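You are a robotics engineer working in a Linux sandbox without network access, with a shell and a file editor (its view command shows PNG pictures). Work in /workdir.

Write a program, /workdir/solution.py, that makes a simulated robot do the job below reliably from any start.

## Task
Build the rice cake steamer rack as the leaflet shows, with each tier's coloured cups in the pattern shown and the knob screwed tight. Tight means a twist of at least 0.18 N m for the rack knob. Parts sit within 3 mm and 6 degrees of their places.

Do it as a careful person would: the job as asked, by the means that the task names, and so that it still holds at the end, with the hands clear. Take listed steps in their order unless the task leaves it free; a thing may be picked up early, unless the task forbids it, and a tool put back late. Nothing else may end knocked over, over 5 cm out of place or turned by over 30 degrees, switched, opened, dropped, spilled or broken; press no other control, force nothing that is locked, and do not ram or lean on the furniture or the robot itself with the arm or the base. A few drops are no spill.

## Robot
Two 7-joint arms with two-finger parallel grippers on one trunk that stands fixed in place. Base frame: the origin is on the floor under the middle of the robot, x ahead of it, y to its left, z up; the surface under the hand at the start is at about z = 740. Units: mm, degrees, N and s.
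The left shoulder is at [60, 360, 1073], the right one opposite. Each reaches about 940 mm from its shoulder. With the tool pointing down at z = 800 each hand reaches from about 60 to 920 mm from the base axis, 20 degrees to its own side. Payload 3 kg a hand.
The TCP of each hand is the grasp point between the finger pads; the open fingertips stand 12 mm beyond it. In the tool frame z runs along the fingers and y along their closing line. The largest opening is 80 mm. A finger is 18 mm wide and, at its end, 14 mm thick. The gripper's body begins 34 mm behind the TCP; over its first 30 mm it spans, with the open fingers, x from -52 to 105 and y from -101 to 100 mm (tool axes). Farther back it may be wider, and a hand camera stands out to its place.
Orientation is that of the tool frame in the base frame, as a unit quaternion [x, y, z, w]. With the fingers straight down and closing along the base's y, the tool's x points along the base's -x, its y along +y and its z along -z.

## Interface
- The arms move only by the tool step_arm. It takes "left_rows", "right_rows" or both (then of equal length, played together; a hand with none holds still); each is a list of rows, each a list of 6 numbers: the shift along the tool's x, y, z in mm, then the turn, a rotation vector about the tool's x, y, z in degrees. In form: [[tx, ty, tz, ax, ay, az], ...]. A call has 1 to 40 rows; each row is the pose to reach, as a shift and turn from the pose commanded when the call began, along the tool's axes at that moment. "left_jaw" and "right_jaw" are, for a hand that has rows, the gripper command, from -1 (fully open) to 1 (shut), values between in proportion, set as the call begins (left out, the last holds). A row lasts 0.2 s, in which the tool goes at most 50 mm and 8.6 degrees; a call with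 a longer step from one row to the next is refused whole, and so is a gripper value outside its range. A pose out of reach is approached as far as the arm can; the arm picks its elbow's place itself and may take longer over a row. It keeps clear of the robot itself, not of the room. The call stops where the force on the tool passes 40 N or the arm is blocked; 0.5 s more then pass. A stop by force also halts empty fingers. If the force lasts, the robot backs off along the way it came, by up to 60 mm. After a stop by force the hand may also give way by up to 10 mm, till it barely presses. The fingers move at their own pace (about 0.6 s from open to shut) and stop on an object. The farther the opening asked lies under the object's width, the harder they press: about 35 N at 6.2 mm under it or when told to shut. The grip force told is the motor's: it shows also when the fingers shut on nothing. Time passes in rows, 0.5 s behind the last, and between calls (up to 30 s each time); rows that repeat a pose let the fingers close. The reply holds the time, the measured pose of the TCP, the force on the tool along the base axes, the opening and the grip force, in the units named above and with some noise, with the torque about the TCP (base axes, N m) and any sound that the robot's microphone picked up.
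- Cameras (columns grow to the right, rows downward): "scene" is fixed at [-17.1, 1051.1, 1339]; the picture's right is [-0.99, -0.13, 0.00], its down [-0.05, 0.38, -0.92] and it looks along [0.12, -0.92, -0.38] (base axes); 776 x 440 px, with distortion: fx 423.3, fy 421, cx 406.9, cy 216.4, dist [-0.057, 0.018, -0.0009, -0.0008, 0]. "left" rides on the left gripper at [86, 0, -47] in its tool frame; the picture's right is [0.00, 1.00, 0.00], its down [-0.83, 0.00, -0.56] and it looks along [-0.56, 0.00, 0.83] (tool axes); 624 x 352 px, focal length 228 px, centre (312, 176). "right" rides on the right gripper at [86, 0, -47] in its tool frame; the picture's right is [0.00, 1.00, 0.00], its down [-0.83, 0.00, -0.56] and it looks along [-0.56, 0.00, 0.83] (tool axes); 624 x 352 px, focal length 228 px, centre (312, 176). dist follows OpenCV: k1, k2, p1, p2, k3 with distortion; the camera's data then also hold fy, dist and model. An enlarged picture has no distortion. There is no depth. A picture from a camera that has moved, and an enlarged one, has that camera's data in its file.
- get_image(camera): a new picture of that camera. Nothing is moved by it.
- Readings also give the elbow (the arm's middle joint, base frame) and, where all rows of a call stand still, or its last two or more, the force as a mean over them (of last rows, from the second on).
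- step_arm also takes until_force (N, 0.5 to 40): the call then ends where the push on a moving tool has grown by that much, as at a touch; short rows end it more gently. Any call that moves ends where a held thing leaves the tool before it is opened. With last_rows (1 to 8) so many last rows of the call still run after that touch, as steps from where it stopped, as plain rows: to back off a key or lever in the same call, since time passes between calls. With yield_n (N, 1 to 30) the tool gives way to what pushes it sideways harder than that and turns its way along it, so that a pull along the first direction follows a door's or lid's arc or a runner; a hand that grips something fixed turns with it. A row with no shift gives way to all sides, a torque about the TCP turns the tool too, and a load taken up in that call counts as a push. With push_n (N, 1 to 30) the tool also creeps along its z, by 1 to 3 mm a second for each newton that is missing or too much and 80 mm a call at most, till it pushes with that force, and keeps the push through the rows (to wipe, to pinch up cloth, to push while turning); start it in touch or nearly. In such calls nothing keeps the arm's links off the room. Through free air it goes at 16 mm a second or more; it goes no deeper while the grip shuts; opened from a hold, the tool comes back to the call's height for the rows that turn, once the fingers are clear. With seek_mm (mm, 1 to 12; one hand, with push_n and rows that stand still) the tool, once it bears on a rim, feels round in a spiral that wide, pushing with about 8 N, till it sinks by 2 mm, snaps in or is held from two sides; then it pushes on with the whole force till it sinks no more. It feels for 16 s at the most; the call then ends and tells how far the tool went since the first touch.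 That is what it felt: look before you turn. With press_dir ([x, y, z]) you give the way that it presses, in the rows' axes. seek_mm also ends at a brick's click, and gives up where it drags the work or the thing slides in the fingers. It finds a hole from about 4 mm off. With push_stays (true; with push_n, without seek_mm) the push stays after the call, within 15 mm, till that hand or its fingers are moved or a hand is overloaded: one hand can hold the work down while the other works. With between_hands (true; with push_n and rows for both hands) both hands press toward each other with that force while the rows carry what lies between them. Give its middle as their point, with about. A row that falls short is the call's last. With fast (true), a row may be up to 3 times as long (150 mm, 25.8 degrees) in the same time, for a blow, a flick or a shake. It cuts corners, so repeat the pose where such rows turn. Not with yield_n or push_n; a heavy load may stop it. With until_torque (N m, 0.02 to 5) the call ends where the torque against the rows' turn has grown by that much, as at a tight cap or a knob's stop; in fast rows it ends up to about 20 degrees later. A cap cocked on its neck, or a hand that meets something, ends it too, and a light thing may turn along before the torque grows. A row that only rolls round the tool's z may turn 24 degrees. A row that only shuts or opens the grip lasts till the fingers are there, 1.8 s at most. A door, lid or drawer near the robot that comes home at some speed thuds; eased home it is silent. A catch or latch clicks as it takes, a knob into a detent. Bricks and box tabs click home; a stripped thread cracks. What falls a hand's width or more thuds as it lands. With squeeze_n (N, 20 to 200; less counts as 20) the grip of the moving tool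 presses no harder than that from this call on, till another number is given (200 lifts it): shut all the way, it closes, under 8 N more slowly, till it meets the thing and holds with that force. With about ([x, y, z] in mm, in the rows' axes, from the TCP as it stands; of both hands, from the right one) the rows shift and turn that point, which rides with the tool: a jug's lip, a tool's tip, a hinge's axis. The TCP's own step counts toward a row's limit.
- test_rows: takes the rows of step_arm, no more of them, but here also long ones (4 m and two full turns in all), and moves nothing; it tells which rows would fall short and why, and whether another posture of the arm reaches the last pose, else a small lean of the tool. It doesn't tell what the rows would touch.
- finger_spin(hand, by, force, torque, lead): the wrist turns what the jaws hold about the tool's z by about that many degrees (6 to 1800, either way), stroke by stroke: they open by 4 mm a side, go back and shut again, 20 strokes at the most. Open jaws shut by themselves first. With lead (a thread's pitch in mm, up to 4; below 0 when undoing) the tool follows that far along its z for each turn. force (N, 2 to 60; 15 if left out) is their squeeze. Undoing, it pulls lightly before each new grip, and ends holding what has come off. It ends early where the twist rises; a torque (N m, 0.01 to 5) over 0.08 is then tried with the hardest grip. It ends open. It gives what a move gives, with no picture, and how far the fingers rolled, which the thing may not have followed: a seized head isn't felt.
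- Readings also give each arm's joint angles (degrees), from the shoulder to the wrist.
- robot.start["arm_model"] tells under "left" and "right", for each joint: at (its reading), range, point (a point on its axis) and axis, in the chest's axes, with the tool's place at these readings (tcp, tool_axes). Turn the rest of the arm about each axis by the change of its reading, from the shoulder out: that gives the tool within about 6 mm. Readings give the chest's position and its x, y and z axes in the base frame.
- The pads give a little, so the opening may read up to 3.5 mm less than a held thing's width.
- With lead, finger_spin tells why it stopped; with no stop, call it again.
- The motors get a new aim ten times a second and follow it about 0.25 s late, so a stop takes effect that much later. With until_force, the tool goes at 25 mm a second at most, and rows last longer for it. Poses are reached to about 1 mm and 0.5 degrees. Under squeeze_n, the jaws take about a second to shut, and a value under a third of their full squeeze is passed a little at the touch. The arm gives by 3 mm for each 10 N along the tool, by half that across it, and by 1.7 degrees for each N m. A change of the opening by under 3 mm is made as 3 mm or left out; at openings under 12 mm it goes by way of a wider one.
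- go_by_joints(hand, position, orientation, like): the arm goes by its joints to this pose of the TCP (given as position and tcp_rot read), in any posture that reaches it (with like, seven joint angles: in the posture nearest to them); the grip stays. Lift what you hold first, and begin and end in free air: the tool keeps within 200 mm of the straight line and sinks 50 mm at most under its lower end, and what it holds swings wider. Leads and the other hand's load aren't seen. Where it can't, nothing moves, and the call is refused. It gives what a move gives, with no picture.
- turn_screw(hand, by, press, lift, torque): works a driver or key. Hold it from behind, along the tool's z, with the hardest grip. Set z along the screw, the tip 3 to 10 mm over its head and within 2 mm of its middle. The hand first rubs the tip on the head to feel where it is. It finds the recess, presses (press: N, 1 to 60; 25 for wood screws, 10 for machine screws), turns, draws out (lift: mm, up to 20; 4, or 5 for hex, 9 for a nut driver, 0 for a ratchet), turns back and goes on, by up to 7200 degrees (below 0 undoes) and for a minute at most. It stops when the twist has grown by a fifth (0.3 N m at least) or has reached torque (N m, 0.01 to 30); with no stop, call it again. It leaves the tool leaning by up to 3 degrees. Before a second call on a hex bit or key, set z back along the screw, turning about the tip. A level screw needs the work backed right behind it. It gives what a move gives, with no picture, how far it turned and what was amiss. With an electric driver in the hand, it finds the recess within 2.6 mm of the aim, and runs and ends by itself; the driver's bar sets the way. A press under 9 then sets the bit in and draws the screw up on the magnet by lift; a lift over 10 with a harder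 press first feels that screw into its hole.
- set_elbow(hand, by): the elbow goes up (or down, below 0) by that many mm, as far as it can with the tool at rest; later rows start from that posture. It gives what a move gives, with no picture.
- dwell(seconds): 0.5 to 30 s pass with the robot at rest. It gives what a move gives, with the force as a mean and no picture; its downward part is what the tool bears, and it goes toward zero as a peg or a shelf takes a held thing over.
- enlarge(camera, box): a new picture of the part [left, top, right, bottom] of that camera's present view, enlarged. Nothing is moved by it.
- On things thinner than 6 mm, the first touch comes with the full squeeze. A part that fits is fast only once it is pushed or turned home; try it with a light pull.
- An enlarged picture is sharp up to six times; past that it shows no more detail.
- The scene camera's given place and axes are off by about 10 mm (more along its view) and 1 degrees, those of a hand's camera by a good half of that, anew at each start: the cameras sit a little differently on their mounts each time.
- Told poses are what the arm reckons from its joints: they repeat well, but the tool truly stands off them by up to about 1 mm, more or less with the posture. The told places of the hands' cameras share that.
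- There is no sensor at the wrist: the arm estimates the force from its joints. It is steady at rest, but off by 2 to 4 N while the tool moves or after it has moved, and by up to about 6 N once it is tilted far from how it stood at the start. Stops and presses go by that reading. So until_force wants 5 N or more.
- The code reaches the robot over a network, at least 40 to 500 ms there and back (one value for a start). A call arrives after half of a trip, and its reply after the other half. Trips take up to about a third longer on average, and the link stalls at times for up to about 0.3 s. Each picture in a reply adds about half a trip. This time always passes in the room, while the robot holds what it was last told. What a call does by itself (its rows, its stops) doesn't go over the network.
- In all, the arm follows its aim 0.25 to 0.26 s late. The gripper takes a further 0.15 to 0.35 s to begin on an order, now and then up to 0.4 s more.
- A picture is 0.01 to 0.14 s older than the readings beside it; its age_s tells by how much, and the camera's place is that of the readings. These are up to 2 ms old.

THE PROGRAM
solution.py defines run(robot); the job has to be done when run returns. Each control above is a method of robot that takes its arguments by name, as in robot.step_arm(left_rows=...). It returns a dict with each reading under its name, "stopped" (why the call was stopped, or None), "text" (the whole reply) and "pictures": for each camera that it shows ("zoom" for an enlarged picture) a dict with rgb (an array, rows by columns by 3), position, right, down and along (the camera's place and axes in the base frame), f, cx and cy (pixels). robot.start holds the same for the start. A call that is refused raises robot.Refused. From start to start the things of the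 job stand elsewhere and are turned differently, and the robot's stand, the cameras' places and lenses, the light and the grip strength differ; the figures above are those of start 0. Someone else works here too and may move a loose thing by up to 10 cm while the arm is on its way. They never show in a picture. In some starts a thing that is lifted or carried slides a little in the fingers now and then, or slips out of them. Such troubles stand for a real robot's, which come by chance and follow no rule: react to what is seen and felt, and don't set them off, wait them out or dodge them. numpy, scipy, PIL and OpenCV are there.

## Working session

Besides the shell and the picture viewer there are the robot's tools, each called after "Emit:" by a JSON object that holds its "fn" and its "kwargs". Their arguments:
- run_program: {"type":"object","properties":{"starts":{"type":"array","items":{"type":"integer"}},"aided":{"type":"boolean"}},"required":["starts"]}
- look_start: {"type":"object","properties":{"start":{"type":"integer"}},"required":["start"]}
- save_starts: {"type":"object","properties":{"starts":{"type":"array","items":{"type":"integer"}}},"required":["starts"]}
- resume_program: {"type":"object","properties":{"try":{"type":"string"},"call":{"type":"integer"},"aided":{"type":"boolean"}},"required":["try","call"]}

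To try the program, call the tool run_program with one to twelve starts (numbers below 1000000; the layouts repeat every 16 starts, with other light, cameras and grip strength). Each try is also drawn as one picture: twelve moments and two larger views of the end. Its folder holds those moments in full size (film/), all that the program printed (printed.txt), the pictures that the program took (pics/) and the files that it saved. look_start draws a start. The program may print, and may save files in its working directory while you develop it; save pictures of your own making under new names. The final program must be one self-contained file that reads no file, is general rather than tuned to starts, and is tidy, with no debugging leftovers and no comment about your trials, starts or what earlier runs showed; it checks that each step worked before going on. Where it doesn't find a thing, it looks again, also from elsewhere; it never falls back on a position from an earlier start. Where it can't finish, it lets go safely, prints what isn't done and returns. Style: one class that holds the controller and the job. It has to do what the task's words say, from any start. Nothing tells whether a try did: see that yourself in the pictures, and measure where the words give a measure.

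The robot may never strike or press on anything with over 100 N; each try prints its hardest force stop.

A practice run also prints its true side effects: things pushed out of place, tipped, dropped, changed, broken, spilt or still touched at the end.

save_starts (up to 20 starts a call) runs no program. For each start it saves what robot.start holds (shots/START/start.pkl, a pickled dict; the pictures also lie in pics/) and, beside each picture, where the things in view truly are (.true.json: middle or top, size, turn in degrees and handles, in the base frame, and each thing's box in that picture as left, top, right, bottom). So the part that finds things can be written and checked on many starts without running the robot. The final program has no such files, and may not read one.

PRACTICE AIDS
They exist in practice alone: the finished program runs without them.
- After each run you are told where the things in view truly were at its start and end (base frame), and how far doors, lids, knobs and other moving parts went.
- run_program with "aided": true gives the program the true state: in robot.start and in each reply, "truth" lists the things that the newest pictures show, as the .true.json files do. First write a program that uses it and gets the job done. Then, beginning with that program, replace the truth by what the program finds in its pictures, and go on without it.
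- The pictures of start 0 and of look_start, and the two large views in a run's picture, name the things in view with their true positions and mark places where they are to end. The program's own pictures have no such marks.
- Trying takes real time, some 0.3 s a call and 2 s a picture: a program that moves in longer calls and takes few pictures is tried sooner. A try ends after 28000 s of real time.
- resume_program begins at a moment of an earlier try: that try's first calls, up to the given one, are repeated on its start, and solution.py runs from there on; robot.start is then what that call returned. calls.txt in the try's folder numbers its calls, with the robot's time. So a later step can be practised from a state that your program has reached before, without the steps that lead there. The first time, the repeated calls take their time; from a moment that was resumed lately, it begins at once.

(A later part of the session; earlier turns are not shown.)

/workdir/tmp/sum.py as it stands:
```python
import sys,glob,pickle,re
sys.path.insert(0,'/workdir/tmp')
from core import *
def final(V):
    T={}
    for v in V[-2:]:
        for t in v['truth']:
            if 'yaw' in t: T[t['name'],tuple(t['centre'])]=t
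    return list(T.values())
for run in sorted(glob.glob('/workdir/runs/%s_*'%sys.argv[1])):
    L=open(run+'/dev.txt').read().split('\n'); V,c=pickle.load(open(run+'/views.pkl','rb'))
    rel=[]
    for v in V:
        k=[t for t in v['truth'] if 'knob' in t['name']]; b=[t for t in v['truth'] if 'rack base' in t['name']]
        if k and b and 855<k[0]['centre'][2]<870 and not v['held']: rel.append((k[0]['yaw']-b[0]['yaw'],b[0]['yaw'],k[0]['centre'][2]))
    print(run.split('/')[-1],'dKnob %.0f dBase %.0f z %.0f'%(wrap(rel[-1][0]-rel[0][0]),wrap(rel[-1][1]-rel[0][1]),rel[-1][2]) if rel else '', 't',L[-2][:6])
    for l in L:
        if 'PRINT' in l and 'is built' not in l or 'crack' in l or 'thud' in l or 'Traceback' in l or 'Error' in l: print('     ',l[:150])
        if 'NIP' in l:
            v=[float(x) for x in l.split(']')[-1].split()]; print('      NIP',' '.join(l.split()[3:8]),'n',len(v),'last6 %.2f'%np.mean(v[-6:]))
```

Emit:
{"fn": "run_program", "kwargs": {"starts": [36,38,39,44,45,48,49,53,42,60,63,56], "aided": true}}

```text
start 36: the program ran to its end; ended at 855 s after 538 calls; force stops 0; side effects: none; picture: runs/019_start36/film.png
truly, at the start (base frame, mm): steamer rack base middle [492.0, 1.0, 800.0], turned -81.0 degrees; pink cake cup middle [276.0, 374.0, 759.0], turned -171.0 degrees; pink cake cup middle [376.0, 475.0, 754.0], turned -149.0 degrees; green cake cup middle [291.0, 451.0, 754.0], turned 36.0 degrees; pink cake cup middle [606.0, 211.0, 762.0], turned 180.0 degrees; green cake cup middle [709.0, 335.0, 754.0], turned 8.0 degrees; yellow cake cup middle [414.0, 186.0, 762.0], turned 25.0 degrees; yellow cake cup middle [581.0, 298.0, 762.0], turned -117.0 degrees; purple cake cup middle [390.0,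 337.0, 762.0], turned -173.0 degrees; yellow cake cup middle [492.0, 197.0, 762.0], turned -90.0 degrees; yellow cake cup middle [326.0, 280.0, 762.0], turned -90.0 degrees; purple cake cup middle [492.0, 363.0, 762.0], turned -90.0 degrees; spacer tube middle [355.0, 18.0, 766.0], turned 173.0 degrees; steamer rack tier middle [501.0, -233.0, 767.0], turned -178.0 degrees; rack knob middle [358.0, -404.0, 755.0], turned -65.0 degrees; wide white board middle [450.0, 280.0, 744.0], turned -90.0 degrees
truly, at the end (base frame, mm): steamer rack base middle [492.0, 2.0, 800.0], turned -82.0 degrees; green cake cup middle [483.0, 65.0, 770.0], turned 115.0 degrees; pink cake cup middle [500.0, -62.0, 770.0], turned 107.0 degrees; green cake cup middle [550.0, -22.0, 770.0], turned -3.0 degrees; yellow cake cup middle [482.0, 66.0, 826.0], turned 34.0 degrees; yellow cake cup middle [551.0, -21.0, 826.0], turned -148.0 degrees; purple cake cup middle [440.0, -37.0, 826.0], turned 35.0 degrees; yellow cake cup middle [500.0, -61.0, 826.0], turned -71.0 degrees; yellow cake cup middle [433.0, 25.0, 826.0], turned -105.0 degrees; purple cake cup middle [542.0, 42.0, 826.0], turned -120.0 degrees; steamer rack tier middle [492.0, 3.0, 827.0], turned -142.0 degrees; rack knob middle [492.0, 2.0, 866.0], turned -161.0 degrees; white cake box right front ear middle [361.0, 649.0, 741.0], turned to -0.0 degrees (shut 90.0, open 0.0); white cake box right side middle [468.0, 649.0, 741.0], turned to -0.0 degrees (shut 90.0, open 0.0); folded orange t-shirt middle [605.0, -575.0, 771.0], turned -89.0 degrees; white cake box right back ear middle [574.0, 650.0, 741.0], turned to 0.0 degrees (shut 90.0, open 0.0)
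truly, parts that move: white cake box right front ear turns from 90 (shut) to 0 (open) degrees: -0 at the start, -0 to -0 on the way, -0 at the end; white cake box right side turns from 90 (shut) to 0 (open) degrees: -0 at the start, -0 to -0 on the way, -0 at the end; white cake box right back ear turns from 90 (shut) to 0 (open) degrees: 0 at the start, 0 to 0 on the way, 0 at the end
138 Setback: the right arm fell short
258 Setback: the right arm fell short
377 Setback: the cup cannot be put in place as it is held
855 The rack is built.
real 1369 s, 538 calls

start 38: the program ran to its end; ended at 866 s after 584 calls; force stops 0; side effects: none; picture: runs/019_start38/film.png
truly, at the start (base frame, mm): steamer rack base middle [557.0, 61.0, 800.0], turned -92.0 degrees; pink cake cup middle [542.0, 330.0, 762.0], turned -90.0 degrees; green cake cup middle [316.0, 253.0, 754.0], turned 26.0 degrees; pink cake cup middle [592.0, 556.0, 754.0], turned 61.0 degrees; green cake cup middle [392.0, 510.0, 754.0], turned 167.0 degrees; pink cake cup middle [634.0, 339.0, 762.0], turned 37.0 degrees; green cake cup middle [638.0, 212.0, 762.0], turned 31.0 degrees; yellow cake cup middle [441.0, 210.0, 762.0], turned 38.0 degrees; yellow cake cup middle [763.0, 384.0, 754.0], turned -55.0 degrees; purple cake cup middle [400.0, 406.0, 762.0], turned -21.0 degrees; yellow cake cup middle [542.0, 247.0, 762.0], turned -90.0 degrees; yellow cake cup middle [376.0, 330.0, 762.0], turned -90.0 degrees; purple cake cup middle [542.0, 413.0, 762.0], turned -90.0 degrees; steamer rack tier middle [567.0, -242.0, 767.0], turned -87.0 degrees; rack knob middle [302.0, -298.0, 755.0], turned 32.0 degrees; steamer leaflet middle [838.0, 72.0, 873.0], turned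 -85.0 degrees
truly, at the end (base frame, mm): steamer rack base middle [558.0, 62.0, 800.0], turned -97.0 degrees; pink cake cup middle [505.0, 101.0, 770.0], turned -5.0 degrees; green cake cup middle [565.0, 127.0, 770.0], turned 129.0 degrees; pink cake cup middle [551.0, -3.0, 770.0], turned -12.0 degrees; green cake cup middle [610.0, 22.0, 770.0], turned 15.0 degrees; yellow cake cup middle [610.0, 23.0, 826.0], turned 30.0 degrees; yellow cake cup middle [568.0, 125.0, 826.0], turned -42.0 degrees; purple cake cup middle [498.0, 38.0, 826.0], turned 139.0 degrees; yellow cake cup middle [550.0, -1.0, 826.0], turned -148.0 degrees; yellow cake cup middle [507.0, 100.0, 826.0], turned -171.0 degrees; purple cake cup middle [617.0, 87.0, 826.0], turned -135.0 degrees; steamer rack tier middle [558.0, 62.0, 827.0], turned -97.0 degrees; rack knob middle [558.0, 62.0, 861.0], turned 36.0 degrees; white cake box right front ear middle [411.0, 699.0, 741.0], turned to -0.0 degrees (shut 90.0, open 0.0); white cake box right side middle [518.0, 699.0, 741.0], turned to -0.0 degrees (shut 90.0, open 0.0); folded orange t-shirt middle [655.0, -525.0, 771.0], turned -89.0 degrees
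truly, parts that move: white cake box right front ear turns from 90 (shut) to 0 (open) degrees: -0 at the start, -0 to -0 on the way, -0 at the end; white cake box right side turns from 90 (shut) to 0 (open) degrees: -0 at the start, -0 to -0 on the way, -0 at the end
100 Setback: the hand met something on its way to the cup
866 The rack is built.
real 1626 s, 584 calls

start 39: the program ran to its end; ended at 214 s after 137 calls; force stops 0; side effects: rack cup is still touched; picture: runs/019_start39/film.png
truly, at the start (base frame, mm): steamer rack base middle [477.0, 72.0, 800.0], turned -83.0 degrees; pink cake cup middle [401.0, 343.0, 762.0], turned -27.0 degrees; green cake cup middle [271.0, 225.0, 758.0], turned -116.0 degrees; pink cake cup middle [689.0, 393.0, 754.0], turned 17.0 degrees; green cake cup middle [660.0, 304.0, 754.0], turned 82.0 degrees; pink cake cup middle [403.0, 535.0, 754.0], turned 178.0 degrees; green cake cup middle [562.0, 226.0, 762.0], turned 79.0 degrees; yellow cake cup middle [409.0, 247.0, 762.0], turned -90.0 degrees; yellow cake cup middle [561.0, 387.0, 762.0], turned -162.0 degrees; purple cake cup middle [606.0, 506.0, 754.0], turned -135.0 degrees; yellow cake cup middle [492.0, 247.0, 762.0], turned -90.0 degrees; yellow cake cup middle [260.0, 379.0, 754.0], turned 82.0 degrees; purple cake cup middle [492.0, 413.0, 762.0], turned -90.0 degrees; spacer tube middle [272.0, -292.0, 766.0], turned 177.0 degrees; steamer rack tier middle [425.0, -165.0, 767.0], turned 93.0 degrees; rack knob middle [259.0, -207.0, 755.0], turned 174.0 degrees
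truly, at the end (base frame, mm): steamer rack base middle [477.0, 72.0, 800.0], turned -83.0 degrees; pink cake cup middle [401.0, 343.0, 762.0], turned -27.0 degrees; green cake cup middle [271.0, 224.0, 814.0], turned -115.0 degrees; pink cake cup middle [485.0, 8.0, 770.0], turned -46.0 degrees; green cake cup middle [426.0, 34.0, 770.0], turned -22.0 degrees; pink cake cup middle [528.0, 109.0, 770.0], turned 135.0 degrees; green cake cup middle [535.0, 47.0, 770.0], turned 86.0 degrees; yellow cake cup middle [409.0, 247.0, 762.0], turned -90.0 degrees; yellow cake cup middle [561.0, 387.0, 762.0], turned -162.0 degrees; purple cake cup middle [606.0, 506.0, 754.0], turned -135.0 degrees; yellow cake cup middle [492.0, 247.0, 762.0], turned -90.0 degrees; yellow cake cup middle [260.0, 379.0, 754.0], turned 82.0 degrees; purple cake cup middle [492.0, 413.0, 762.0], turned -90.0 degrees; spacer tube middle [272.0, -292.0, 766.0], turned 177.0 degrees; steamer rack tier middle [425.0, -165.0, 767.0], turned 93.0 degrees; rack knob middle [259.0, -207.0, 755.0], turned 174.0 degrees
206 Setback: the right arm fell short
207 Setback: the right arm fell short
208 Setback: the right arm fell short
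209 Setback: the right arm fell short
209 Setback: the right arm fell short
210 Setback: the right arm fell short
211 Setback: the right arm fell short
212 Setback: the right arm fell short
212 Setback: the right arm fell short
213 Setback: the right arm fell short
214 Setback: the right arm fell short
214 Not done: lower cups, spacer, tier, upper cups, knob, tightening the knob.
real 318 s, 137 calls

start 44: the program ran to its end; ended at 1067 s after 648 calls; force stops 0; side effects: none; picture: runs/019_start44/film.png
truly, at the start (base frame, mm): steamer rack base middle [518.0, 59.0, 800.0], turned -90.0 degrees; pink cake cup middle [542.0, 392.0, 762.0], turned -95.0 degrees; green cake cup middle [331.0, 219.0, 762.0], turned 115.0 degrees; pink cake cup middle [400.0, 532.0, 754.0], turned 175.0 degrees; green cake cup middle [277.0, 368.0, 762.0], turned 88.0 degrees; pink cake cup middle [568.0, 309.0, 762.0], turned 52.0 degrees; green cake cup middle [578.0, 218.0, 762.0], turned 25.0 degrees; yellow cake cup middle [766.0, 418.0, 754.0], turned 82.0 degrees; yellow cake cup middle [670.0, 504.0, 754.0], turned -159.0 degrees; purple cake cup middle [315.0, 444.0, 762.0], turned -5.0 degrees; yellow cake cup middle [478.0, 205.0, 762.0], turned -55.0 degrees; yellow cake cup middle [255.0, 439.0, 759.0], turned 83.0 degrees; purple cake cup middle [472.0, 406.0, 762.0], turned -91.0 degrees; steamer rack tier middle [543.0, -232.0, 767.0], turned 178.0 degrees; rack knob middle [332.0, -52.0, 755.0], turned -71.0 degrees; wide white board middle [430.0, 323.0, 744.0], turned -91.0 degrees
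truly, at the end (base frame, mm): steamer rack base middle [518.0, 58.0, 800.0], turned -89.0 degrees; pink cake cup middle [574.0, 94.0, 770.0], turned -165.0 degrees; green cake cup middle [464.0, 25.0, 770.0], turned -34.0 degrees; green cake cup middle [516.0, 122.0, 770.0], turned 70.0 degrees; pink cake cup middle [462.0, 89.0, 770.0], turned 74.0 degrees; green cake cup middle [575.0, 28.0, 770.0], turned 16.0 degrees; yellow cake cup middle [521.0, -6.0, 826.0], turned 44.0 degrees; yellow cake cup middle [576.0, 28.0, 826.0], turned 151.0 degrees; purple cake cup middle [465.0, 26.0, 826.0], turned -25.0 degrees; yellow cake cup middle [518.0, 123.0, 826.0], turned -15.0 degrees; yellow cake cup middle [464.0, 91.0, 826.0], turned -173.0 degrees; purple cake cup middle [574.0, 93.0, 826.0], turned -141.0 degrees; steamer rack tier middle [519.0, 58.0, 827.0], turned -149.0 degrees; rack knob middle [518.0, 58.0, 861.0], turned -169.0 degrees; white cake box right front ear middle [361.0, 699.0, 741.0], turned to -0.0 degrees (shut 90.0, open 0.0); white cake box right side middle [468.0, 699.0, 741.0], turned to -0.0 degrees (shut 90.0, open 0.0)
truly, parts that move: white cake box right front ear turns from 90 (shut) to 0 (open) degrees: -0 at the start, -0 to -0 on the way, -0 at the end; white cake box right lid wing turns from 90 (shut) to 0 (open) degrees: 0 at the start, 0 to 0 on the way, 0 at the end; white cake box right back ear turns from 90 (shut) to 0 (open) degrees: 0 at the start, 0 to 0 on the way, 0 at the end; white cake box right side turns from 90 (shut) to 0 (open) degrees: -0 at the start, -0 to -0 on the way, -0 at the end
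526 Setback: the right arm fell short
574 Setback: the right arm fell short
616 Setback: the right arm fell short
660 Setback: the right arm fell short
708 Setback: the right arm fell short
1067 The rack is built.
real 1872 s, 648 calls

start 45: the program ran to its end; ended at 1218 s after 672 calls; force stops 0; side effects: none; picture: runs/019_start45/film.png
truly, at the start (base frame, mm): steamer rack base middle [529.0, 12.0, 800.0], turned -97.0 degrees; pink cake cup middle [810.0, 390.0, 754.0], turned -115.0 degrees; green cake cup middle [445.0, 535.0, 754.0], turned -3.0 degrees; pink cake cup middle [611.0, 287.0, 762.0], turned 89.0 degrees; green cake cup middle [578.0, 540.0, 754.0], turned 91.0 degrees; pink cake cup middle [401.0, 450.0, 762.0], turned -17.0 degrees; green cake cup middle [617.0, 208.0, 762.0], turned 127.0 degrees; yellow cake cup middle [414.0, 209.0, 762.0], turned 57.0 degrees; yellow cake cup middle [719.0, 403.0, 754.0], turned 165.0 degrees; purple cake cup middle [326.0, 236.0, 759.0], turned 151.0 degrees; yellow cake cup middle [442.0, 289.0, 762.0], turned 106.0 degrees; yellow cake cup middle [310.0, 460.0, 754.0], turned -124.0 degrees; purple cake cup middle [542.0, 413.0, 762.0], turned -90.0 degrees; spacer tube middle [297.0, -303.0, 750.0], turned -89.0 degrees; steamer rack tier middle [618.0, -285.0, 767.0], turned -176.0 degrees; rack knob middle [354.0, -12.0, 755.0], turned -109.0 degrees
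truly, at the end (base frame, mm): steamer rack base middle [527.0, 12.0, 800.0], turned -95.0 degrees; pink cake cup middle [584.0, 38.0, 770.0], turned 169.0 degrees; green cake cup middle [469.0, -15.0, 770.0], turned -38.0 degrees; pink cake cup middle [520.0, -52.0, 770.0], turned 14.0 degrees; green cake cup middle [579.0, -25.0, 770.0], turned 66.0 degrees; pink cake cup middle [475.0, 49.0, 770.0], turned 28.0 degrees; green cake cup middle [533.0, 76.0, 770.0], turned 132.0 degrees; yellow cake cup middle [579.0, -28.0, 826.0], turned 41.0 degrees; yellow cake cup middle [534.0, 74.0, 826.0], turned 177.0 degrees; purple cake cup middle [586.0, 38.0, 826.0], turned 66.0 degrees; yellow cake cup middle [521.0, -52.0, 826.0], turned 70.0 degrees; yellow cake cup middle [475.0, 49.0, 826.0], turned 38.0 degrees; purple cake cup middle [469.0, -14.0, 826.0], turned -87.0 degrees; steamer rack tier middle [527.0, 12.0, 827.0], turned -156.0 degrees; rack knob middle [527.0, 12.0, 861.0], turned 165.0 degrees; white cake box right front ear middle [411.0, 699.0, 741.0], turned to -0.0 degrees (shut 90.0, open 0.0)
truly, parts that move: white cake box right front ear turns from 90 (shut) to 0 (open) degrees: -0 at the start, -0 to -0 on the way, -0 at the end
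1218 The rack is built.
real 2228 s, 672 calls

start 48: the program ran to its end; ended at 948 s after 514 calls; force stops 0; side effects: none; picture: runs/019_start48/film.png
truly, at the start (base frame, mm): steamer rack base middle [575.0, -172.0, 800.0], turned -87.0 degrees; pink cake cup middle [672.0, 173.0, 762.0], turned -108.0 degrees; green cake cup middle [405.0, 122.0, 762.0], turned 64.0 degrees; pink cake cup middle [715.0, 254.0, 759.0], turned 135.0 degrees; green cake cup middle [498.0, 126.0, 762.0], turned -90.0 degrees; pink cake cup middle [492.0, 206.0, 762.0], turned 55.0 degrees; green cake cup middle [688.0, 19.0, 762.0], turned 125.0 degrees; yellow cake cup middle [485.0, 18.0, 762.0], turned 95.0 degrees; yellow cake cup middle [696.0, 92.0, 762.0], turned 6.0 degrees; purple cake cup middle [413.0, 338.0, 754.0], turned -49.0 degrees; yellow cake cup middle [564.0, 46.0, 762.0], turned -172.0 degrees; yellow cake cup middle [576.0, 318.0, 754.0], turned -161.0 degrees; purple cake cup middle [580.0, 209.0, 762.0], turned -90.0 degrees; spacer tube middle [405.0, -233.0, 766.0], turned 18.0 degrees; steamer rack tier middle [598.0, -442.0, 767.0], turned 29.0 degrees; rack knob middle [367.0, -406.0, 755.0], turned -8.0 degrees
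truly, at the end (base frame, mm): steamer rack base middle [575.0, -171.0, 800.0], turned -97.0 degrees; green cake cup middle [515.0, -198.0, 770.0], turned -63.0 degrees; pink cake cup middle [523.0, -132.0, 770.0], turned 100.0 degrees; pink cake cup middle [567.0, -236.0, 770.0], turned -30.0 degrees; green cake cup middle [626.0, -211.0, 770.0], turned 48.0 degrees; yellow cake cup middle [625.0, -210.0, 826.0], turned 48.0 degrees; yellow cake cup middle [582.0, -108.0, 826.0], turned 47.0 degrees; purple cake cup middle [517.0, -196.0, 826.0], turned -136.0 degrees; yellow cake cup middle [568.0, -234.0, 826.0], turned 170.0 degrees; yellow cake cup middle [525.0, -133.0, 826.0], turned 152.0 degrees; purple cake cup middle [633.0, -148.0, 826.0], turned -127.0 degrees; steamer rack tier middle [575.0, -171.0, 827.0], turned 23.0 degrees; rack knob middle [575.0, -171.0, 861.0], turned -69.0 degrees; white cake box inner wall middle [408.0, 610.0, 741.0], turned to -0.0 degrees (shut 90.0, open 0.0); white cake box wall top middle [435.0, 610.0, 741.0], turned to -0.0 degrees (shut 90.0, open 0.0); white cake box front wall middle [462.0, 610.0, 741.0], turned to -0.0 degrees (shut 90.0, open 0.0)
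truly, parts that move: white cake box inner wall turns from 90 (shut) to 0 (open) degrees: -0 at the start, -0 to -0 on the way, -0 at the end; white cake box wall top turns from 90 (shut) to 0 (open) degrees: -0 at the start, -0 to -0 on the way, -0 at the end; white cake box front wall turns from 90 (shut) to 0 (open) degrees: -0 at the start, -0 to -0 on the way, -0 at the end
948 The rack is built.
real 1647 s, 514 calls

start 49: the program ran to its end; ended at 1049 s after 530 calls; force stops 0; side effects: none; picture: runs/019_start49/film.png
truly, at the start (base frame, mm): steamer rack base middle [552.0, -80.0, 800.0], turned -101.0 degrees; pink cake cup middle [377.0, 219.0, 762.0], turned -40.0 degrees; green cake cup middle [306.0, 116.0, 754.0], turned -10.0 degrees; pink cake cup middle [677.0, 365.0, 758.0], turned 34.0 degrees; green cake cup middle [661.0, 194.0, 762.0], turned 101.0 degrees; pink cake cup middle [326.0, 304.0, 759.0], turned 33.0 degrees; green cake cup middle [619.0, 96.0, 759.0], turned 28.0 degrees; yellow cake cup middle [474.0, 96.0, 759.0], turned 75.0 degrees; yellow cake cup middle [813.0, 223.0, 754.0], turned 158.0 degrees; purple cake cup middle [464.0, 429.0, 754.0], turned -8.0 degrees; yellow cake cup middle [591.0, 401.0, 754.0], turned -125.0 degrees; yellow cake cup middle [349.0, 401.0, 754.0], turned 110.0 degrees; purple cake cup middle [542.0, 313.0, 762.0], turned -90.0 degrees; spacer tube middle [350.0, -181.0, 750.0], turned -2.0 degrees; steamer rack tier middle [537.0, -360.0, 767.0], turned -94.0 degrees; rack knob middle [360.0, -304.0, 763.0], turned 57.0 degrees
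truly, at the end (base frame, mm): steamer rack base middle [551.0, -81.0, 800.0], turned -112.0 degrees; pink cake cup middle [527.0, -142.0, 770.0], turned -112.0 degrees; green cake cup middle [487.0, -90.0, 770.0], turned 28.0 degrees; green cake cup middle [591.0, -133.0, 770.0], turned 70.0 degrees; green cake cup middle [575.0, -20.0, 770.0], turned 37.0 degrees; yellow cake cup middle [513.0, -31.0, 826.0], turned 33.0 degrees; yellow cake cup middle [576.0, -24.0, 826.0], turned 154.0 degrees; purple cake cup middle [614.0, -74.0, 826.0], turned -80.0 degrees; yellow cake cup middle [526.0, -141.0, 826.0], turned 142.0 degrees; yellow cake cup middle [590.0, -134.0, 826.0], turned 119.0 degrees; purple cake cup middle [489.0, -90.0, 826.0], turned -91.0 degrees; steamer rack tier middle [552.0, -81.0, 827.0], turned -53.0 degrees; rack knob middle [551.0, -81.0, 861.0], turned 58.0 degrees; white cake box right front ear middle [411.0, 599.0, 741.0], turned to -0.0 degrees (shut 90.0, open 0.0); white cake box right side middle [518.0, 599.0, 741.0], turned to -0.0 degrees (shut 90.0, open 0.0); folded orange t-shirt middle [655.0, -625.0, 771.0], turned -89.0 degrees
truly, parts that move: white cake box right front ear turns from 90 (shut) to 0 (open) degrees: -0 at the start, -0 to -0 on the way, -0 at the end; white cake box right side turns from 90 (shut) to 0 (open) degrees: -0 at the start, -0 to -0 on the way, -0 at the end
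1048 The rack is built.
real 1744 s, 530 calls

start 53: the program ran to its end; ended at 947 s after 608 calls; force stops 0; side effects: none; picture: runs/019_start53/film.png
truly, at the start (base frame, mm): steamer rack base middle [579.0, 29.0, 800.0], turned -89.0 degrees; pink cake cup middle [484.0, 409.0, 758.0], turned -89.0 degrees; green cake cup middle [520.0, 206.0, 762.0], turned -80.0 degrees; pink cake cup middle [702.0, 466.0, 754.0], turned -131.0 degrees; green cake cup middle [488.0, 285.0, 762.0], turned 170.0 degrees; pink cake cup middle [608.0, 211.0, 762.0], turned -151.0 degrees; green cake cup middle [672.0, 293.0, 762.0], turned 69.0 degrees; yellow cake cup middle [353.0, 211.0, 758.0], turned 13.0 degrees; yellow cake cup middle [403.0, 465.0, 754.0], turned 129.0 degrees; purple cake cup middle [653.0, 366.0, 762.0], turned 179.0 degrees; yellow cake cup middle [598.0, 475.0, 754.0], turned -108.0 degrees; yellow cake cup middle [416.0, 308.0, 762.0], turned 11.0 degrees; purple cake cup middle [572.0, 355.0, 762.0], turned -90.0 degrees; spacer tube middle [446.0, -112.0, 766.0], turned 85.0 degrees; steamer rack tier middle [616.0, -330.0, 767.0], turned 8.0 degrees; rack knob middle [566.0, -116.0, 755.0], turned 55.0 degrees
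truly, at the end (base frame, mm): steamer rack base middle [582.0, 29.0, 800.0], turned -91.0 degrees; pink cake cup middle [526.0, 64.0, 770.0], turned -39.0 degrees; green cake cup middle [638.0, -4.0, 770.0], turned -102.0 degrees; green cake cup middle [525.0, -3.0, 770.0], turned -141.0 degrees; pink cake cup middle [581.0, -36.0, 770.0], turned 149.0 degrees; yellow cake cup middle [581.0, -35.0, 826.0], turned -78.0 degrees; yellow cake cup middle [527.0, 62.0, 826.0], turned 107.0 degrees; purple cake cup middle [638.0, 60.0, 826.0], turned 127.0 degrees; yellow cake cup middle [583.0, 93.0, 826.0], turned 160.0 degrees; yellow cake cup middle [637.0, -5.0, 826.0], turned -8.0 degrees; purple cake cup middle [524.0, -1.0, 826.0], turned -72.0 degrees; steamer rack tier middle [582.0, 29.0, 827.0], turned 29.0 degrees; rack knob middle [582.0, 29.0, 861.0], turned 14.0 degrees; white cake box right front ear middle [461.0, 649.0, 741.0], turned to -0.0 degrees (shut 90.0, open 0.0); white cake box right side middle [568.0, 649.0, 741.0], turned to -0.0 degrees (shut 90.0, open 0.0); white cake box inner wall middle [408.0, 760.0, 741.0], turned to -0.0 degrees (shut 90.0, open 0.0)
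truly, parts that move: white cake box right front ear turns from 90 (shut) to 0 (open) degrees: -0 at the start, -0 to -0 on the way, -0 at the end; white cake box right side turns from 90 (shut) to 0 (open) degrees: -0 at the start, -0 to -0 on the way, -0 at the end; white cake box inner wall turns from 90 (shut) to 0 (open) degrees: -0 at the start, -0 to -0 on the way, -0 at the end
947 The rack is built.
real 1919 s, 608 calls

start 42: the program ran to its end; ended at 857 s after 506 calls; force stops 0; side effects: none; picture: runs/019_start42/film.png
truly, at the start (base frame, mm): steamer rack base middle [583.0, 44.0, 800.0], turned -82.0 degrees; pink cake cup middle [652.0, 462.0, 759.0], turned 92.0 degrees; green cake cup middle [353.0, 210.0, 759.0], turned 64.0 degrees; pink cake cup middle [687.0, 387.0, 762.0], turned 8.0 degrees; green cake cup middle [428.0, 292.0, 762.0], turned -49.0 degrees; pink cake cup middle [451.0, 414.0, 762.0], turned -98.0 degrees; green cake cup middle [660.0, 227.0, 762.0], turned -147.0 degrees; yellow cake cup middle [481.0, 201.0, 762.0], turned 112.0 degrees; yellow cake cup middle [720.0, 512.0, 754.0], turned 95.0 degrees; purple cake cup middle [489.0, 519.0, 754.0], turned -21.0 degrees; yellow cake cup middle [572.0, 258.0, 762.0], turned -93.0 degrees; yellow cake cup middle [355.0, 396.0, 759.0], turned 80.0 degrees; purple cake cup middle [571.0, 408.0, 762.0], turned -90.0 degrees; spacer tube middle [381.0, -45.0, 766.0], turned 66.0 degrees; steamer rack tier middle [622.0, -247.0, 767.0], turned -88.0 degrees; rack knob middle [393.0, -295.0, 763.0], turned 2.0 degrees
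truly, at the end (base frame, mm): steamer rack base middle [584.0, 44.0, 800.0], turned -80.0 degrees; pink cake cup middle [523.0, 67.0, 770.0], turned 171.0 degrees; green cake cup middle [574.0, 108.0, 770.0], turned 32.0 degrees; pink cake cup middle [595.0, -21.0, 770.0], turned -62.0 degrees; green cake cup middle [534.0, 2.0, 770.0], turned 10.0 degrees; pink cake cup middle [635.0, 86.0, 770.0], turned -158.0 degrees; green cake cup middle [646.0, 21.0, 770.0], turned -137.0 degrees; yellow cake cup middle [644.0, 22.0, 826.0], turned 50.0 degrees; yellow cake cup middle [575.0, 107.0, 826.0], turned 64.0 degrees; purple cake cup middle [635.0, 85.0, 826.0], turned -72.0 degrees; yellow cake cup middle [594.0, -18.0, 826.0], turned -95.0 degrees; yellow cake cup middle [525.0, 67.0, 826.0], turned -53.0 degrees; purple cake cup middle [535.0, 5.0, 826.0], turned -71.0 degrees; spacer tube middle [584.0, 44.0, 782.0], turned 95.0 degrees; steamer rack tier middle [584.0, 44.0, 827.0], turned -81.0 degrees; rack knob middle [584.0, 44.0, 861.0], turned 14.0 degrees
truly, parts that move: white cake box right front ear turns from 90 (shut) to 0 (open) degrees: -0 at the start, -0 to -0 on the way, -0 at the end; white cake box right side turns from 90 (shut) to 0 (open) degrees: -0 at the start, -0 to -0 on the way, -0 at the end; white cake box right back ear turns from 90 (shut) to 0 (open) degrees: 0 at the start, 0 to 0 on the way, 0 at the end; white cake box right lid wing turns from 90 (shut) to 0 (open) degrees: 0 at the start, 0 to 0 on the way, 0 at the end
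857 The rack is built.
real 1607 s, 506 calls

start 60: the program ran to its end; ended at 283 s after 176 calls; force stops 0; side effects: rack cup is still touched; picture: runs/019_start60/film.png
truly, at the start (base frame, mm): steamer rack base middle [518.0, 59.0, 800.0], turned -90.0 degrees; pink cake cup middle [542.0, 392.0, 762.0], turned -95.0 degrees; green cake cup middle [331.0, 219.0, 762.0], turned 115.0 degrees; pink cake cup middle [399.0, 532.0, 754.0], turned 175.0 degrees; green cake cup middle [277.0, 368.0, 762.0], turned 88.0 degrees; pink cake cup middle [568.0, 309.0, 762.0], turned 52.0 degrees; green cake cup middle [578.0, 218.0, 762.0], turned 25.0 degrees; yellow cake cup middle [766.0, 418.0, 754.0], turned 82.0 degrees; yellow cake cup middle [670.0, 504.0, 754.0], turned -159.0 degrees; purple cake cup middle [315.0, 444.0, 762.0], turned -5.0 degrees; yellow cake cup middle [478.0, 205.0, 762.0], turned -55.0 degrees; yellow cake cup middle [255.0, 439.0, 759.0], turned 83.0 degrees; purple cake cup middle [472.0, 406.0, 762.0], turned -91.0 degrees; spacer tube middle [315.0, -395.0, 766.0], turned 1.0 degrees; steamer rack tier middle [543.0, -232.0, 767.0], turned 178.0 degrees; rack knob middle [332.0, -52.0, 755.0], turned -71.0 degrees
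truly, at the end (base frame, mm): steamer rack base middle [518.0, 59.0, 800.0], turned -90.0 degrees; pink cake cup middle [572.0, 91.0, 770.0], turned -166.0 degrees; green cake cup middle [463.0, 28.0, 770.0], turned -36.0 degrees; pink cake cup middle [399.0, 532.0, 754.0], turned 175.0 degrees; green cake cup middle [277.0, 368.0, 805.0], turned 88.0 degrees; pink cake cup middle [517.0, -4.0, 770.0], turned 38.0 degrees; green cake cup middle [573.0, 27.0, 770.0], turned 14.0 degrees; yellow cake cup middle [766.0, 418.0, 754.0], turned 82.0 degrees; yellow cake cup middle [670.0, 504.0, 754.0], turned -159.0 degrees; purple cake cup middle [315.0, 444.0, 762.0], turned -5.0 degrees; yellow cake cup middle [478.0, 205.0, 762.0], turned -55.0 degrees; yellow cake cup middle [255.0, 439.0, 759.0], turned 83.0 degrees; purple cake cup middle [472.0, 406.0, 762.0], turned -91.0 degrees; steamer rack tier middle [543.0, -232.0, 767.0], turned 178.0 degrees; rack knob middle [332.0, -52.0, 755.0], turned -71.0 degrees; wide white board middle [429.0, 324.0, 744.0], turned -91.0 degrees
108 Setback: the hand met something on its way to the cup
275 Setback: the right arm fell short
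276 Setback: the right arm fell short
277 Setback: the right arm fell short
277 Setback: the right arm fell short
278 Setback: the right arm fell short
279 Setback: the right arm fell short
280 Setback: the right arm fell short
281 Setback: the right arm fell short
281 Setback: the right arm fell short
282 Setback: the right arm fell short
283 Setback: the right arm fell short
283 Not done: lower cups, spacer, tier, upper cups, knob, tightening the knob.
real 398 s, 176 calls

start 63: the program ran to its end; ended at 853 s after 505 calls; force stops 0; side effects: none; picture: runs/019_start63/film.png
truly, at the start (base frame, mm): steamer rack base middle [513.0, 82.0, 800.0], turned -102.0 degrees; pink cake cup middle [476.0, 336.0, 762.0], turned -87.0 degrees; green cake cup middle [266.0, 266.0, 754.0], turned 168.0 degrees; pink cake cup middle [733.0, 504.0, 754.0], turned -102.0 degrees; green cake cup middle [408.0, 380.0, 762.0], turned -90.0 degrees; pink cake cup middle [466.0, 586.0, 754.0], turned 116.0 degrees; green cake cup middle [644.0, 571.0, 754.0], turned -51.0 degrees; yellow cake cup middle [592.0, 418.0, 762.0], turned -81.0 degrees; yellow cake cup middle [687.0, 395.0, 754.0], turned 160.0 degrees; purple cake cup middle [340.0, 580.0, 754.0], turned -93.0 degrees; yellow cake cup middle [500.0, 258.0, 762.0], turned -54.0 degrees; yellow cake cup middle [315.0, 426.0, 762.0], turned -177.0 degrees; purple cake cup middle [491.0, 463.0, 762.0], turned -90.0 degrees; spacer tube middle [323.0, 59.0, 766.0], turned 180.0 degrees; steamer rack tier middle [502.0, -188.0, 767.0], turned -82.0 degrees; rack knob middle [335.0, -146.0, 763.0], turned 166.0 degrees
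truly, at the end (base frame, mm): steamer rack base middle [513.0, 82.0, 800.0], turned -107.0 degrees; green cake cup middle [449.0, 69.0, 770.0], turned -179.0 degrees; green cake cup middle [531.0, 144.0, 770.0], turned -37.0 degrees; pink cake cup middle [469.0, 129.0, 770.0], turned 119.0 degrees; green cake cup middle [557.0, 35.0, 770.0], turned -168.0 degrees; yellow cake cup middle [492.0, 22.0, 826.0], turned -168.0 degrees; yellow cake cup middle [530.0, 143.0, 826.0], turned 164.0 degrees; purple cake cup middle [450.0, 67.0, 826.0], turned -130.0 degrees; yellow cake cup middle [555.0, 35.0, 826.0], turned -81.0 degrees; yellow cake cup middle [468.0, 129.0, 826.0], turned 36.0 degrees; purple cake cup middle [573.0, 96.0, 826.0], turned -167.0 degrees; steamer rack tier middle [512.0, 82.0, 827.0], turned -47.0 degrees; rack knob middle [513.0, 82.0, 861.0], turned 171.0 degrees; folded orange t-shirt middle [605.0, -474.0, 771.0], turned -89.0 degrees; wide white board middle [450.0, 380.0, 744.0], turned -90.0 degrees; white cake box right front ear middle [361.0, 750.0, 741.0], turned to -0.0 degrees (shut 90.0, open 0.0)
truly, parts that move: white cake box right front ear turns from 90 (shut) to 0 (open) degrees: -0 at the start, -0 to -0 on the way, -0 at the end
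853 The rack is built.
real 1500 s, 505 calls

start 56: the program ran to its end; ended at 781 s after 517 calls; force stops 0; side effects: none; picture: runs/019_start56/film.png
truly, at the start (base frame, mm): steamer rack base middle [616.0, 49.0, 800.0], turned -86.0 degrees; pink cake cup middle [454.0, 329.0, 762.0], turned 99.0 degrees; green cake cup middle [506.0, 409.0, 762.0], turned -41.0 degrees; pink cake cup middle [675.0, 413.0, 762.0], turned -90.0 degrees; green cake cup middle [834.0, 363.0, 754.0], turned 35.0 degrees; pink cake cup middle [391.0, 232.0, 762.0], turned 12.0 degrees; green cake cup middle [689.0, 256.0, 762.0], turned 115.0 degrees; yellow cake cup middle [495.0, 231.0, 762.0], turned -108.0 degrees; yellow cake cup middle [844.0, 454.0, 754.0], turned 7.0 degrees; purple cake cup middle [700.0, 520.0, 754.0], turned -100.0 degrees; yellow cake cup middle [596.0, 210.0, 762.0], turned 72.0 degrees; yellow cake cup middle [373.0, 332.0, 758.0], turned 139.0 degrees; purple cake cup middle [592.0, 413.0, 762.0], turned -90.0 degrees; spacer tube middle [396.0, 143.0, 766.0], turned -119.0 degrees; steamer rack tier middle [590.0, -165.0, 767.0], turned 0.0 degrees; rack knob middle [427.0, -173.0, 763.0], turned 96.0 degrees
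truly, at the end (base frame, mm): steamer rack base middle [618.0, 48.0, 800.0], turned -83.0 degrees; pink cake cup middle [669.0, 85.0, 770.0], turned 55.0 degrees; green cake cup middle [567.0, 10.0, 770.0], turned -4.0 degrees; pink cake cup middle [626.0, -16.0, 770.0], turned -163.0 degrees; green cake cup middle [610.0, 112.0, 770.0], turned 51.0 degrees; pink cake cup middle [558.0, 74.0, 770.0], turned 99.0 degrees; green cake cup middle [676.0, 23.0, 770.0], turned 121.0 degrees; yellow cake cup middle [676.0, 22.0, 826.0], turned -121.0 degrees; yellow cake cup middle [626.0, -16.0, 826.0], turned -87.0 degrees; purple cake cup middle [670.0, 85.0, 826.0], turned -155.0 degrees; yellow cake cup middle [611.0, 111.0, 826.0], turned 109.0 degrees; yellow cake cup middle [559.0, 72.0, 826.0], turned 16.0 degrees; purple cake cup middle [567.0, 10.0, 826.0], turned -73.0 degrees; spacer tube middle [617.0, 48.0, 782.0], turned -111.0 degrees; steamer rack tier middle [618.0, 48.0, 827.0], turned 36.0 degrees; rack knob middle [618.0, 48.0, 861.0], turned 94.0 degrees
781 The rack is built.
real 1405 s, 517 calls
```

```bash
cd /workdir; python tmp/sum.py 019 | grep -v 'fell short' | cut -c1-120; grep -E 'shut knob|press|roll|NIP|knob \[|sits .* None' runs/019_start36/dev.txt | tail -32 | cut -c1-230
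```

```text
019_start36 dKnob 112 dBase -1 z 866 t  854.8
       376.6 #210 PRINT Setback: the cup cannot be put in place as it is held
      NIP True idle -0.19 grip 22.80 n 10 last6 0.29
019_start38 dKnob -40 dBase -5 z 861 t  865.5
        99.5 #63 PRINT Setback: the hand met something on its way to the cup
      NIP False idle -0.10 grip 39.10 n 22 last6 0.01
      NIP True idle -0.10 grip 39.00 n 6 last6 0.48
019_start39  t  213.9
       213.9 #137 PRINT Not done: lower cups, spacer, tier, upper cups, knob, tightening the knob.
019_start42 dKnob -28 dBase 2 z 861 t  856.8
      NIP True idle -0.08 grip 21.00 n 6 last6 0.38
019_start44 dKnob -29 dBase 2 z 861 t 1067.2
      NIP True idle 0.02 grip 20.70 n 6 last6 0.45
019_start45 dKnob -31 dBase 2 z 861 t 1217.6
      NIP False idle 0.05 grip 26.60 n 22 last6 -0.04
      NIP False idle 0.05 grip 26.00 n 22 last6 0.03
      NIP False idle 0.05 grip 25.80 n 22 last6 0.01
      NIP False idle 0.05 grip 25.70 n 22 last6 0.10
      NIP True idle 0.05 grip 25.80 n 6 last6 0.34
019_start48 dKnob -34 dBase -10 z 861 t  948.3
      NIP True idle -0.12 grip 41.30 n 6 last6 0.29
019_start49 dKnob -35 dBase -10 z 861 t 1048.2
      NIP True idle 0.11 grip 38.40 n 6 last6 0.41
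019_start53 dKnob -31 dBase -1 z 861 t  947.1
      NIP False idle 0.04 grip 28.60 n 22 last6 0.01
      NIP False idle 0.04 grip 29.20 n 22 last6 0.05
      NIP True idle 0.04 grip 29.40 n 6 last6 0.43
019_start56 dKnob -29 dBase 3 z 861 t  781.2
      NIP True idle -0.11 grip 24.30 n 6 last6 0.34
019_start60  t  283.0
       107.7 #66 PRINT Setback: the hand met something on its way to the cup
       283.0 #176 PRINT Not done: lower cups, spacer, tier, upper cups, knob, tightening the knob.
019_start63 dKnob -29 dBase -5 z 861 t  852.6
      NIP True idle 0.06 grip 22.00 n 6 last6 0.37
 498.4 #283   sits True None 0 off [-1.1  0.8 -1. ]
 711.7 #443 PLAN 1 ('right', ' knob [ 358.4 -403.5  755.4] tilt68.2 q0.88', 'pitch -25', 56, np.float64(10.4))
 716.0 #445     fit 1 (4, 2.5, 6)  knob [ 358.5 -403.3  754.9] tilt69.4 q0.80 err[ 0.5  0.7 -0.1] T.tilt70 T.yaw-65
 718.3 #447     fit 2 (4, 2.5, 6)  knob [ 358.3 -403.3  753.6] tilt66.3 q0.78 err[ 0.3  0.7 -1.4] T.tilt70 T.yaw-65
 724.3 #450   shut knob [358.0, -413.3, 758.0] 34.30 23.10
 732.6 #453   hold [4.7 0.7 9. ] [-0.454, 0.024, -0.891] 34.30  knob [491.5   1.9 908.7] tilt2.4 q0.93 err[ 0.5  0.9 -0.3] T.tilt4 T.yaw88
 749.6 #467     fit 2 (4, 3, 5)  knob [493.    1.4 865.3] tilt0.4 q0.72 err[ 1.   0.4 -2.7] T.tilt0 T.yaw88
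 749.6 #467   sits False None 0 off [ 0.1 -0.4 -2.7]
 749.6 #467     fit 2 (4, 3, 5)  knob [493.    1.4 866.7] tilt2.3 q0.83 err[ 1.   0.4 -1.3] T.tilt0 T.yaw88
 749.6 #467   sits True None 0 off [ 0.1 -0.4 -1.3]
 778.6 #490   roll -42.14 twist 119.94 [0.4, -2.0, 0.6] Mz 0.07
 783.1 #494   shut knob [492.9, 1.2, 875.6] 34.30 22.60
 784.3 #495   press 18 [492.9, 1.2, 875.6] [-5.7, -10.5, 22.0] Mz -0.02
 790.1 #496   roll 240.00 twist -120.23 [-3.0, -5.4, 16.2] Mz -0.05
 791.2 #497   press 0 [493.1, 2.1, 874.6] [2.7, 0.2, -0.2] Mz -0.04
 795.8 #499   roll -240.18 twist 120.12 [-2.7, -1.2, -0.4] Mz 0.06
 800.4 #503   shut knob [492.4, 1.7, 875.2] 34.30 23.20
 801.5 #504   press 18 [492.5, 1.7, 875.2] [-7.5, -7.4, 22.1] Mz 0.05
 806.9 #505   roll 240.00 twist -119.96 [-3.5, -7.5, 19.3] Mz -0.10
 808.1 #506   press 0 [493.5, 1.0, 874.2] [2.4, -2.3, -0.1] Mz -0.11
 812.2 #508   roll -240.04 twist 120.03 [-0.3, -0.9, 0.8] Mz -0.07
 817.9 #513   shut knob [492.6, 1.6, 875.3] 34.30 23.10
 819.1 #514   press 18 [492.6, 1.7, 875.3] [-6.4, -8.5, 20.9] Mz -0.24
 823.1 #515   roll 240.00 twist 20.73 [-0.4, -1.7, 1.0] Mz 0.14
 824.3 #516   press 0 [492.6, 1.4, 875.1] [0.2, -0.9, -0.1] Mz 0.14
 827.1 #518   roll -99.28 twist 120.18 [-0.3, -2.5, 1.0] Mz -0.24
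 828.7 #519   shut knob [492.6, 2.0, 875.7] 34.30 23.40
 829.9 #520   press 11 [492.6, 2.0, 875.6] [-3.6, -5.6, 12.4] Mz -0.25
 839.7 #530   NIP True idle -0.19 grip 22.80 [492.6, 2.1, 875.4] [-4.0, -6.6, 14.9] 0.04 0.10 0.10 0.10 0.23 0.28 0.31 0.32 0.33 0.29
 840.8 #531   press 0 [492.4, 2.0, 875.5] [0.2, -1.6, -4.8] Mz 0.06
 850.5 #537     fit 2 (4, 3, 5)  knob [491.4   2.5 863.4] tilt6.1 q0.83 err[-0.6  0.5 -2.6] T.tilt0 T.yaw-161
 850.5 #537   sits True None 0 off [-0.9 -0.6 -4.6]
```

```bash
cd /workdir; for s in 36 39 44 60; do echo == $s; grep -E 'PLAN|reply|shut cup|JOINTS' runs/019_start$s/dev.txt | grep -B2 -E 'out of reach' | sed 's/hand out of reach, approached as far as the arm can//' | cut -c1-215 | head -9; done; for s in 38 60; do grep -B3 'met something' runs/019_start$s/dev.txt | cut -c1-200; done
```

```text
== 36
 118.1 #73 PLAN 1 ('left', 'pink cup [374.  475.1 755.2] tilt5.9 q0.86', 'pitch -8', 64, np.float64(2.2))
 124.6 #77 PLAN 1 ('right', 'pink cup [274.7 374.2 759.2] tilt20.6 q0.98', 'pitch -16', 64, np.float64(11.6))
 130.7 #80    reply right [306.9, 347.5, 896.6] [1.0, -0.8, 0.3] 64.00 ['right : row 28 (row 28: the arm would meet the other arm; short by 44.0 mm and 5.0 degrees)'] 
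--
 244.6 #140    reply right [442.6, -39.4, 783.5] [0.5, -1.8, 0.8] 43.70 ["stopped in row 6 (right hand): the force on the tool changed by as much as was asked; the commanded pose now lies on the row's line, as far a
 249.6 #144 PLAN 1 ('right', 'green cup [289.7 451.3 754.1] tilt4.7 q0.83', 'pitch 16', 64, np.float64(10.1))
 249.6 #145    reply right [321.3, 418.8, 898.6] [0.8, -1.0, 0.1] 63.70 ['right : row 33 (row 33: the arm would meet the other arm; short by 17.0 mm and 5.0 degrees)'] 
== 39
 183.3 #116 PLAN 1 ('right', 'green cup [270.7 224.4 758.1] tilt14.0 q0.72', 'pitch 0', 64, np.float64(3.9))
 204.9 #126   shut cup [266.4, 224.5, 771.7] 44.30 16.90
 204.9 #127    reply right [267.1, 224.3, 827.3] [-1.4, 1.6, -1.5] 44.30 ['right : row 4 (row 4: the arm would meet the other arm; short by 17.0 mm and 0.0 degrees)'] 
 206.3 #128    reply right [267.1, 224.3, 827.2] [-1.4, 1.5, -1.5] 44.30 ['right : row 1 (row 1: the arm would meet the other arm; short by 18.0 mm and 0.0 degrees)'] 
 207.0 #129    reply right [267.1, 224.4, 827.3] [-1.5, 1.5, -1.6] 44.30 ['right : row 1 (row 1: the arm would meet the other arm; short by 18.0 mm and 0.0 degrees)'] 
 207.8 #130    reply right [267.1, 224.4, 827.3] [-1.5, 1.5, -1.5] 44.30 ['right : row 1 (row 1: the arm would meet the other arm; short by 18.0 mm and 0.0 degrees)'] 
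 208.6 #131    reply right [267.1, 224.4, 827.3] [-1.5, 1.6, -1.6] 44.30 ['right : row 1 (row 1: the arm would meet the other arm; short by 18.0 mm and 0.0 degrees)'] 
 209.3 #132    reply right [267.1, 224.4, 827.3] [-1.4, 1.6, -1.6] 44.30 ['right : row 1 (row 1: the arm would meet the other arm; short by 18.0 mm and 0.0 degrees)'] 
 210.1 #133    reply right [267.1, 224.3, 827.3] [-1.4, 1.5, -1.6] 44.30 ['right : row 1 (row 1: the arm would meet the other arm; short by 18.0 mm and 0.0 degrees)'] 
== 44
 503.5 #326   shut cup [478.0, 204.1, 775.7] 44.30 20.80
 515.5 #336 PLAN 1 ('right', 'yellow cup [253.6 439.8 758.1] tilt14.9 q0.81', 'pitch -35', 64, np.float64(21.7))
 519.3 #338    reply right [263.8, 422.6, 905.6] [0.2, 1.2, 0.1] 63.90 ['right : row 30 (row 30: the arm would meet the other arm; short by 22.0 mm and 2.0 degrees)'] 
 561.1 #361 PLAN 1 ('right', 'yellow cup [254.1 440.  759.3] tilt16.0 q0.84', 'pitch 35', 64, np.float64(25.6))
 567.2 #363    reply right [268.4, 419.0, 902.2] [0.4, 2.1, -0.9] 63.90 ['right : row 28 (row 28: the arm would meet the other arm; short by 22.0 mm and 0.0 degrees)'] 
--
 603.1 #383   JOINTS left [491.8  93.7 975. ] [-12.   3.  44. 130.  -4.  52. -18.] [145.9, 319.1, 1384.9]
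 603.1 #384 PLAN 1 ('right', 'yellow cup [255.2 439.8 760.3] tilt17.1 q0.85', 'pitch -25', 64, np.float64(44.0))
 609.7 #387    reply right [293.5, 404.1, 905.7] [-0.3, 1.5, -0.4] 63.90 ['right : row 29 (row 29: the arm would meet the other arm; short by 10.0 mm and 1.0 degrees)'] 
== 60
 241.0 #149    reply left [462.8, 28.3, 784.2] [-0.4, -2.1, 1.3] 43.30 ["stopped in row 6 (left hand): the force on the tool changed by as much as was asked; the commanded pose now lies on the row's line, as far alo
 246.3 #153 PLAN 1 ('right', 'green cup [275.4 371.  760.8] tilt9.2 q0.87', 'pitch 0', 64, np.float64(4.0))
 253.6 #155    reply right [281.2, 360.5, 899.5] [0.2, 0.1, -0.8] 64.20 ['right : row 27 (row 27: the arm would meet the other arm; short by 11.0 mm and 1.0 degrees)'] 
 261.0 #155   JOINTS right [281.2 360.5 899.5] [ 37.  57.  50.  78. -41.  57. -48.] [255.8, -130.9, 1198.9]
 273.8 #165   shut cup [278.0, 367.4, 776.4] 45.20 16.70
 273.8 #166    reply right [277.6, 367.1, 818.3] [0.7, -0.2, -1.5] 45.20 ['right : row 3 (row 3: the arm would meet the other arm; short by 16.0 mm and 0.0 degrees)'] 
 275.0 #167    reply right [277.6, 367.3, 819.3] [0.6, -0.6, -1.6] 45.20 ['right : row 1 (row 1: the arm would meet the other arm; short by 17.0 mm and 0.0 degrees)'] 
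 275.8 #168    reply right [277.6, 367.2, 819.1] [0.5, -0.6, -1.8] 45.20 ['right : row 1 (row 1: the arm would meet the other arm; short by 18.0 mm and 0.0 degrees)'] 
 276.6 #169    reply right [277.6, 367.3, 819.1] [0.4, -0.6, -1.5] 45.20 ['right : row 1 (row 1: the arm would meet the other arm; short by 18.0 mm and 0.0 degrees)'] 
  94.6 #60     fit 2 (4, 0.5, 0.2) pink cup [638.5 336.6 754.1] tilt0.0 q0.44 err[ 4.5 -2.4 -7.9] T.tilt0 T.yaw37
  94.6 #60     fit 2 (4, 0.5, 0.2) pink cup [634.  339.9 762.1] tilt0.0 q0.88 err[0.  0.9 0.1] T.tilt0 T.yaw37
  96.7 #63    reply left [634.3, 339.7, 788.4] [-1.3, 0.1, -1.0] 64.50 ["stopped in row 11 (left hand): the force on the tool changed by as much as was asked; the commanded pose now lies on the row's 
  99.5 #63 PRINT Setback: the hand met something on its way to the cup
 103.6 #64     fit 2 (4, 0.5, 0.2) pink cup [572.  306.2 754.1] tilt0.0 q0.43 err[ 4.  -2.8 -7.9] T.tilt0 T.yaw52
 103.6 #64     fit 2 (4, 0.5, 0.2) pink cup [567.6 309.  762.2] tilt0.0 q0.94 err[-0.4  0.   0.2] T.tilt0 T.yaw52
 104.8 #66    reply left [567.8, 309.2, 787.6] [0.6, -1.3, 1.3] 64.20 ["stopped in row 11 (left hand): the force on the tool changed by as much as was asked; the commanded pose now lies on the row's l
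 107.7 #66 PRINT Setback: the hand met something on its way to the cup
```

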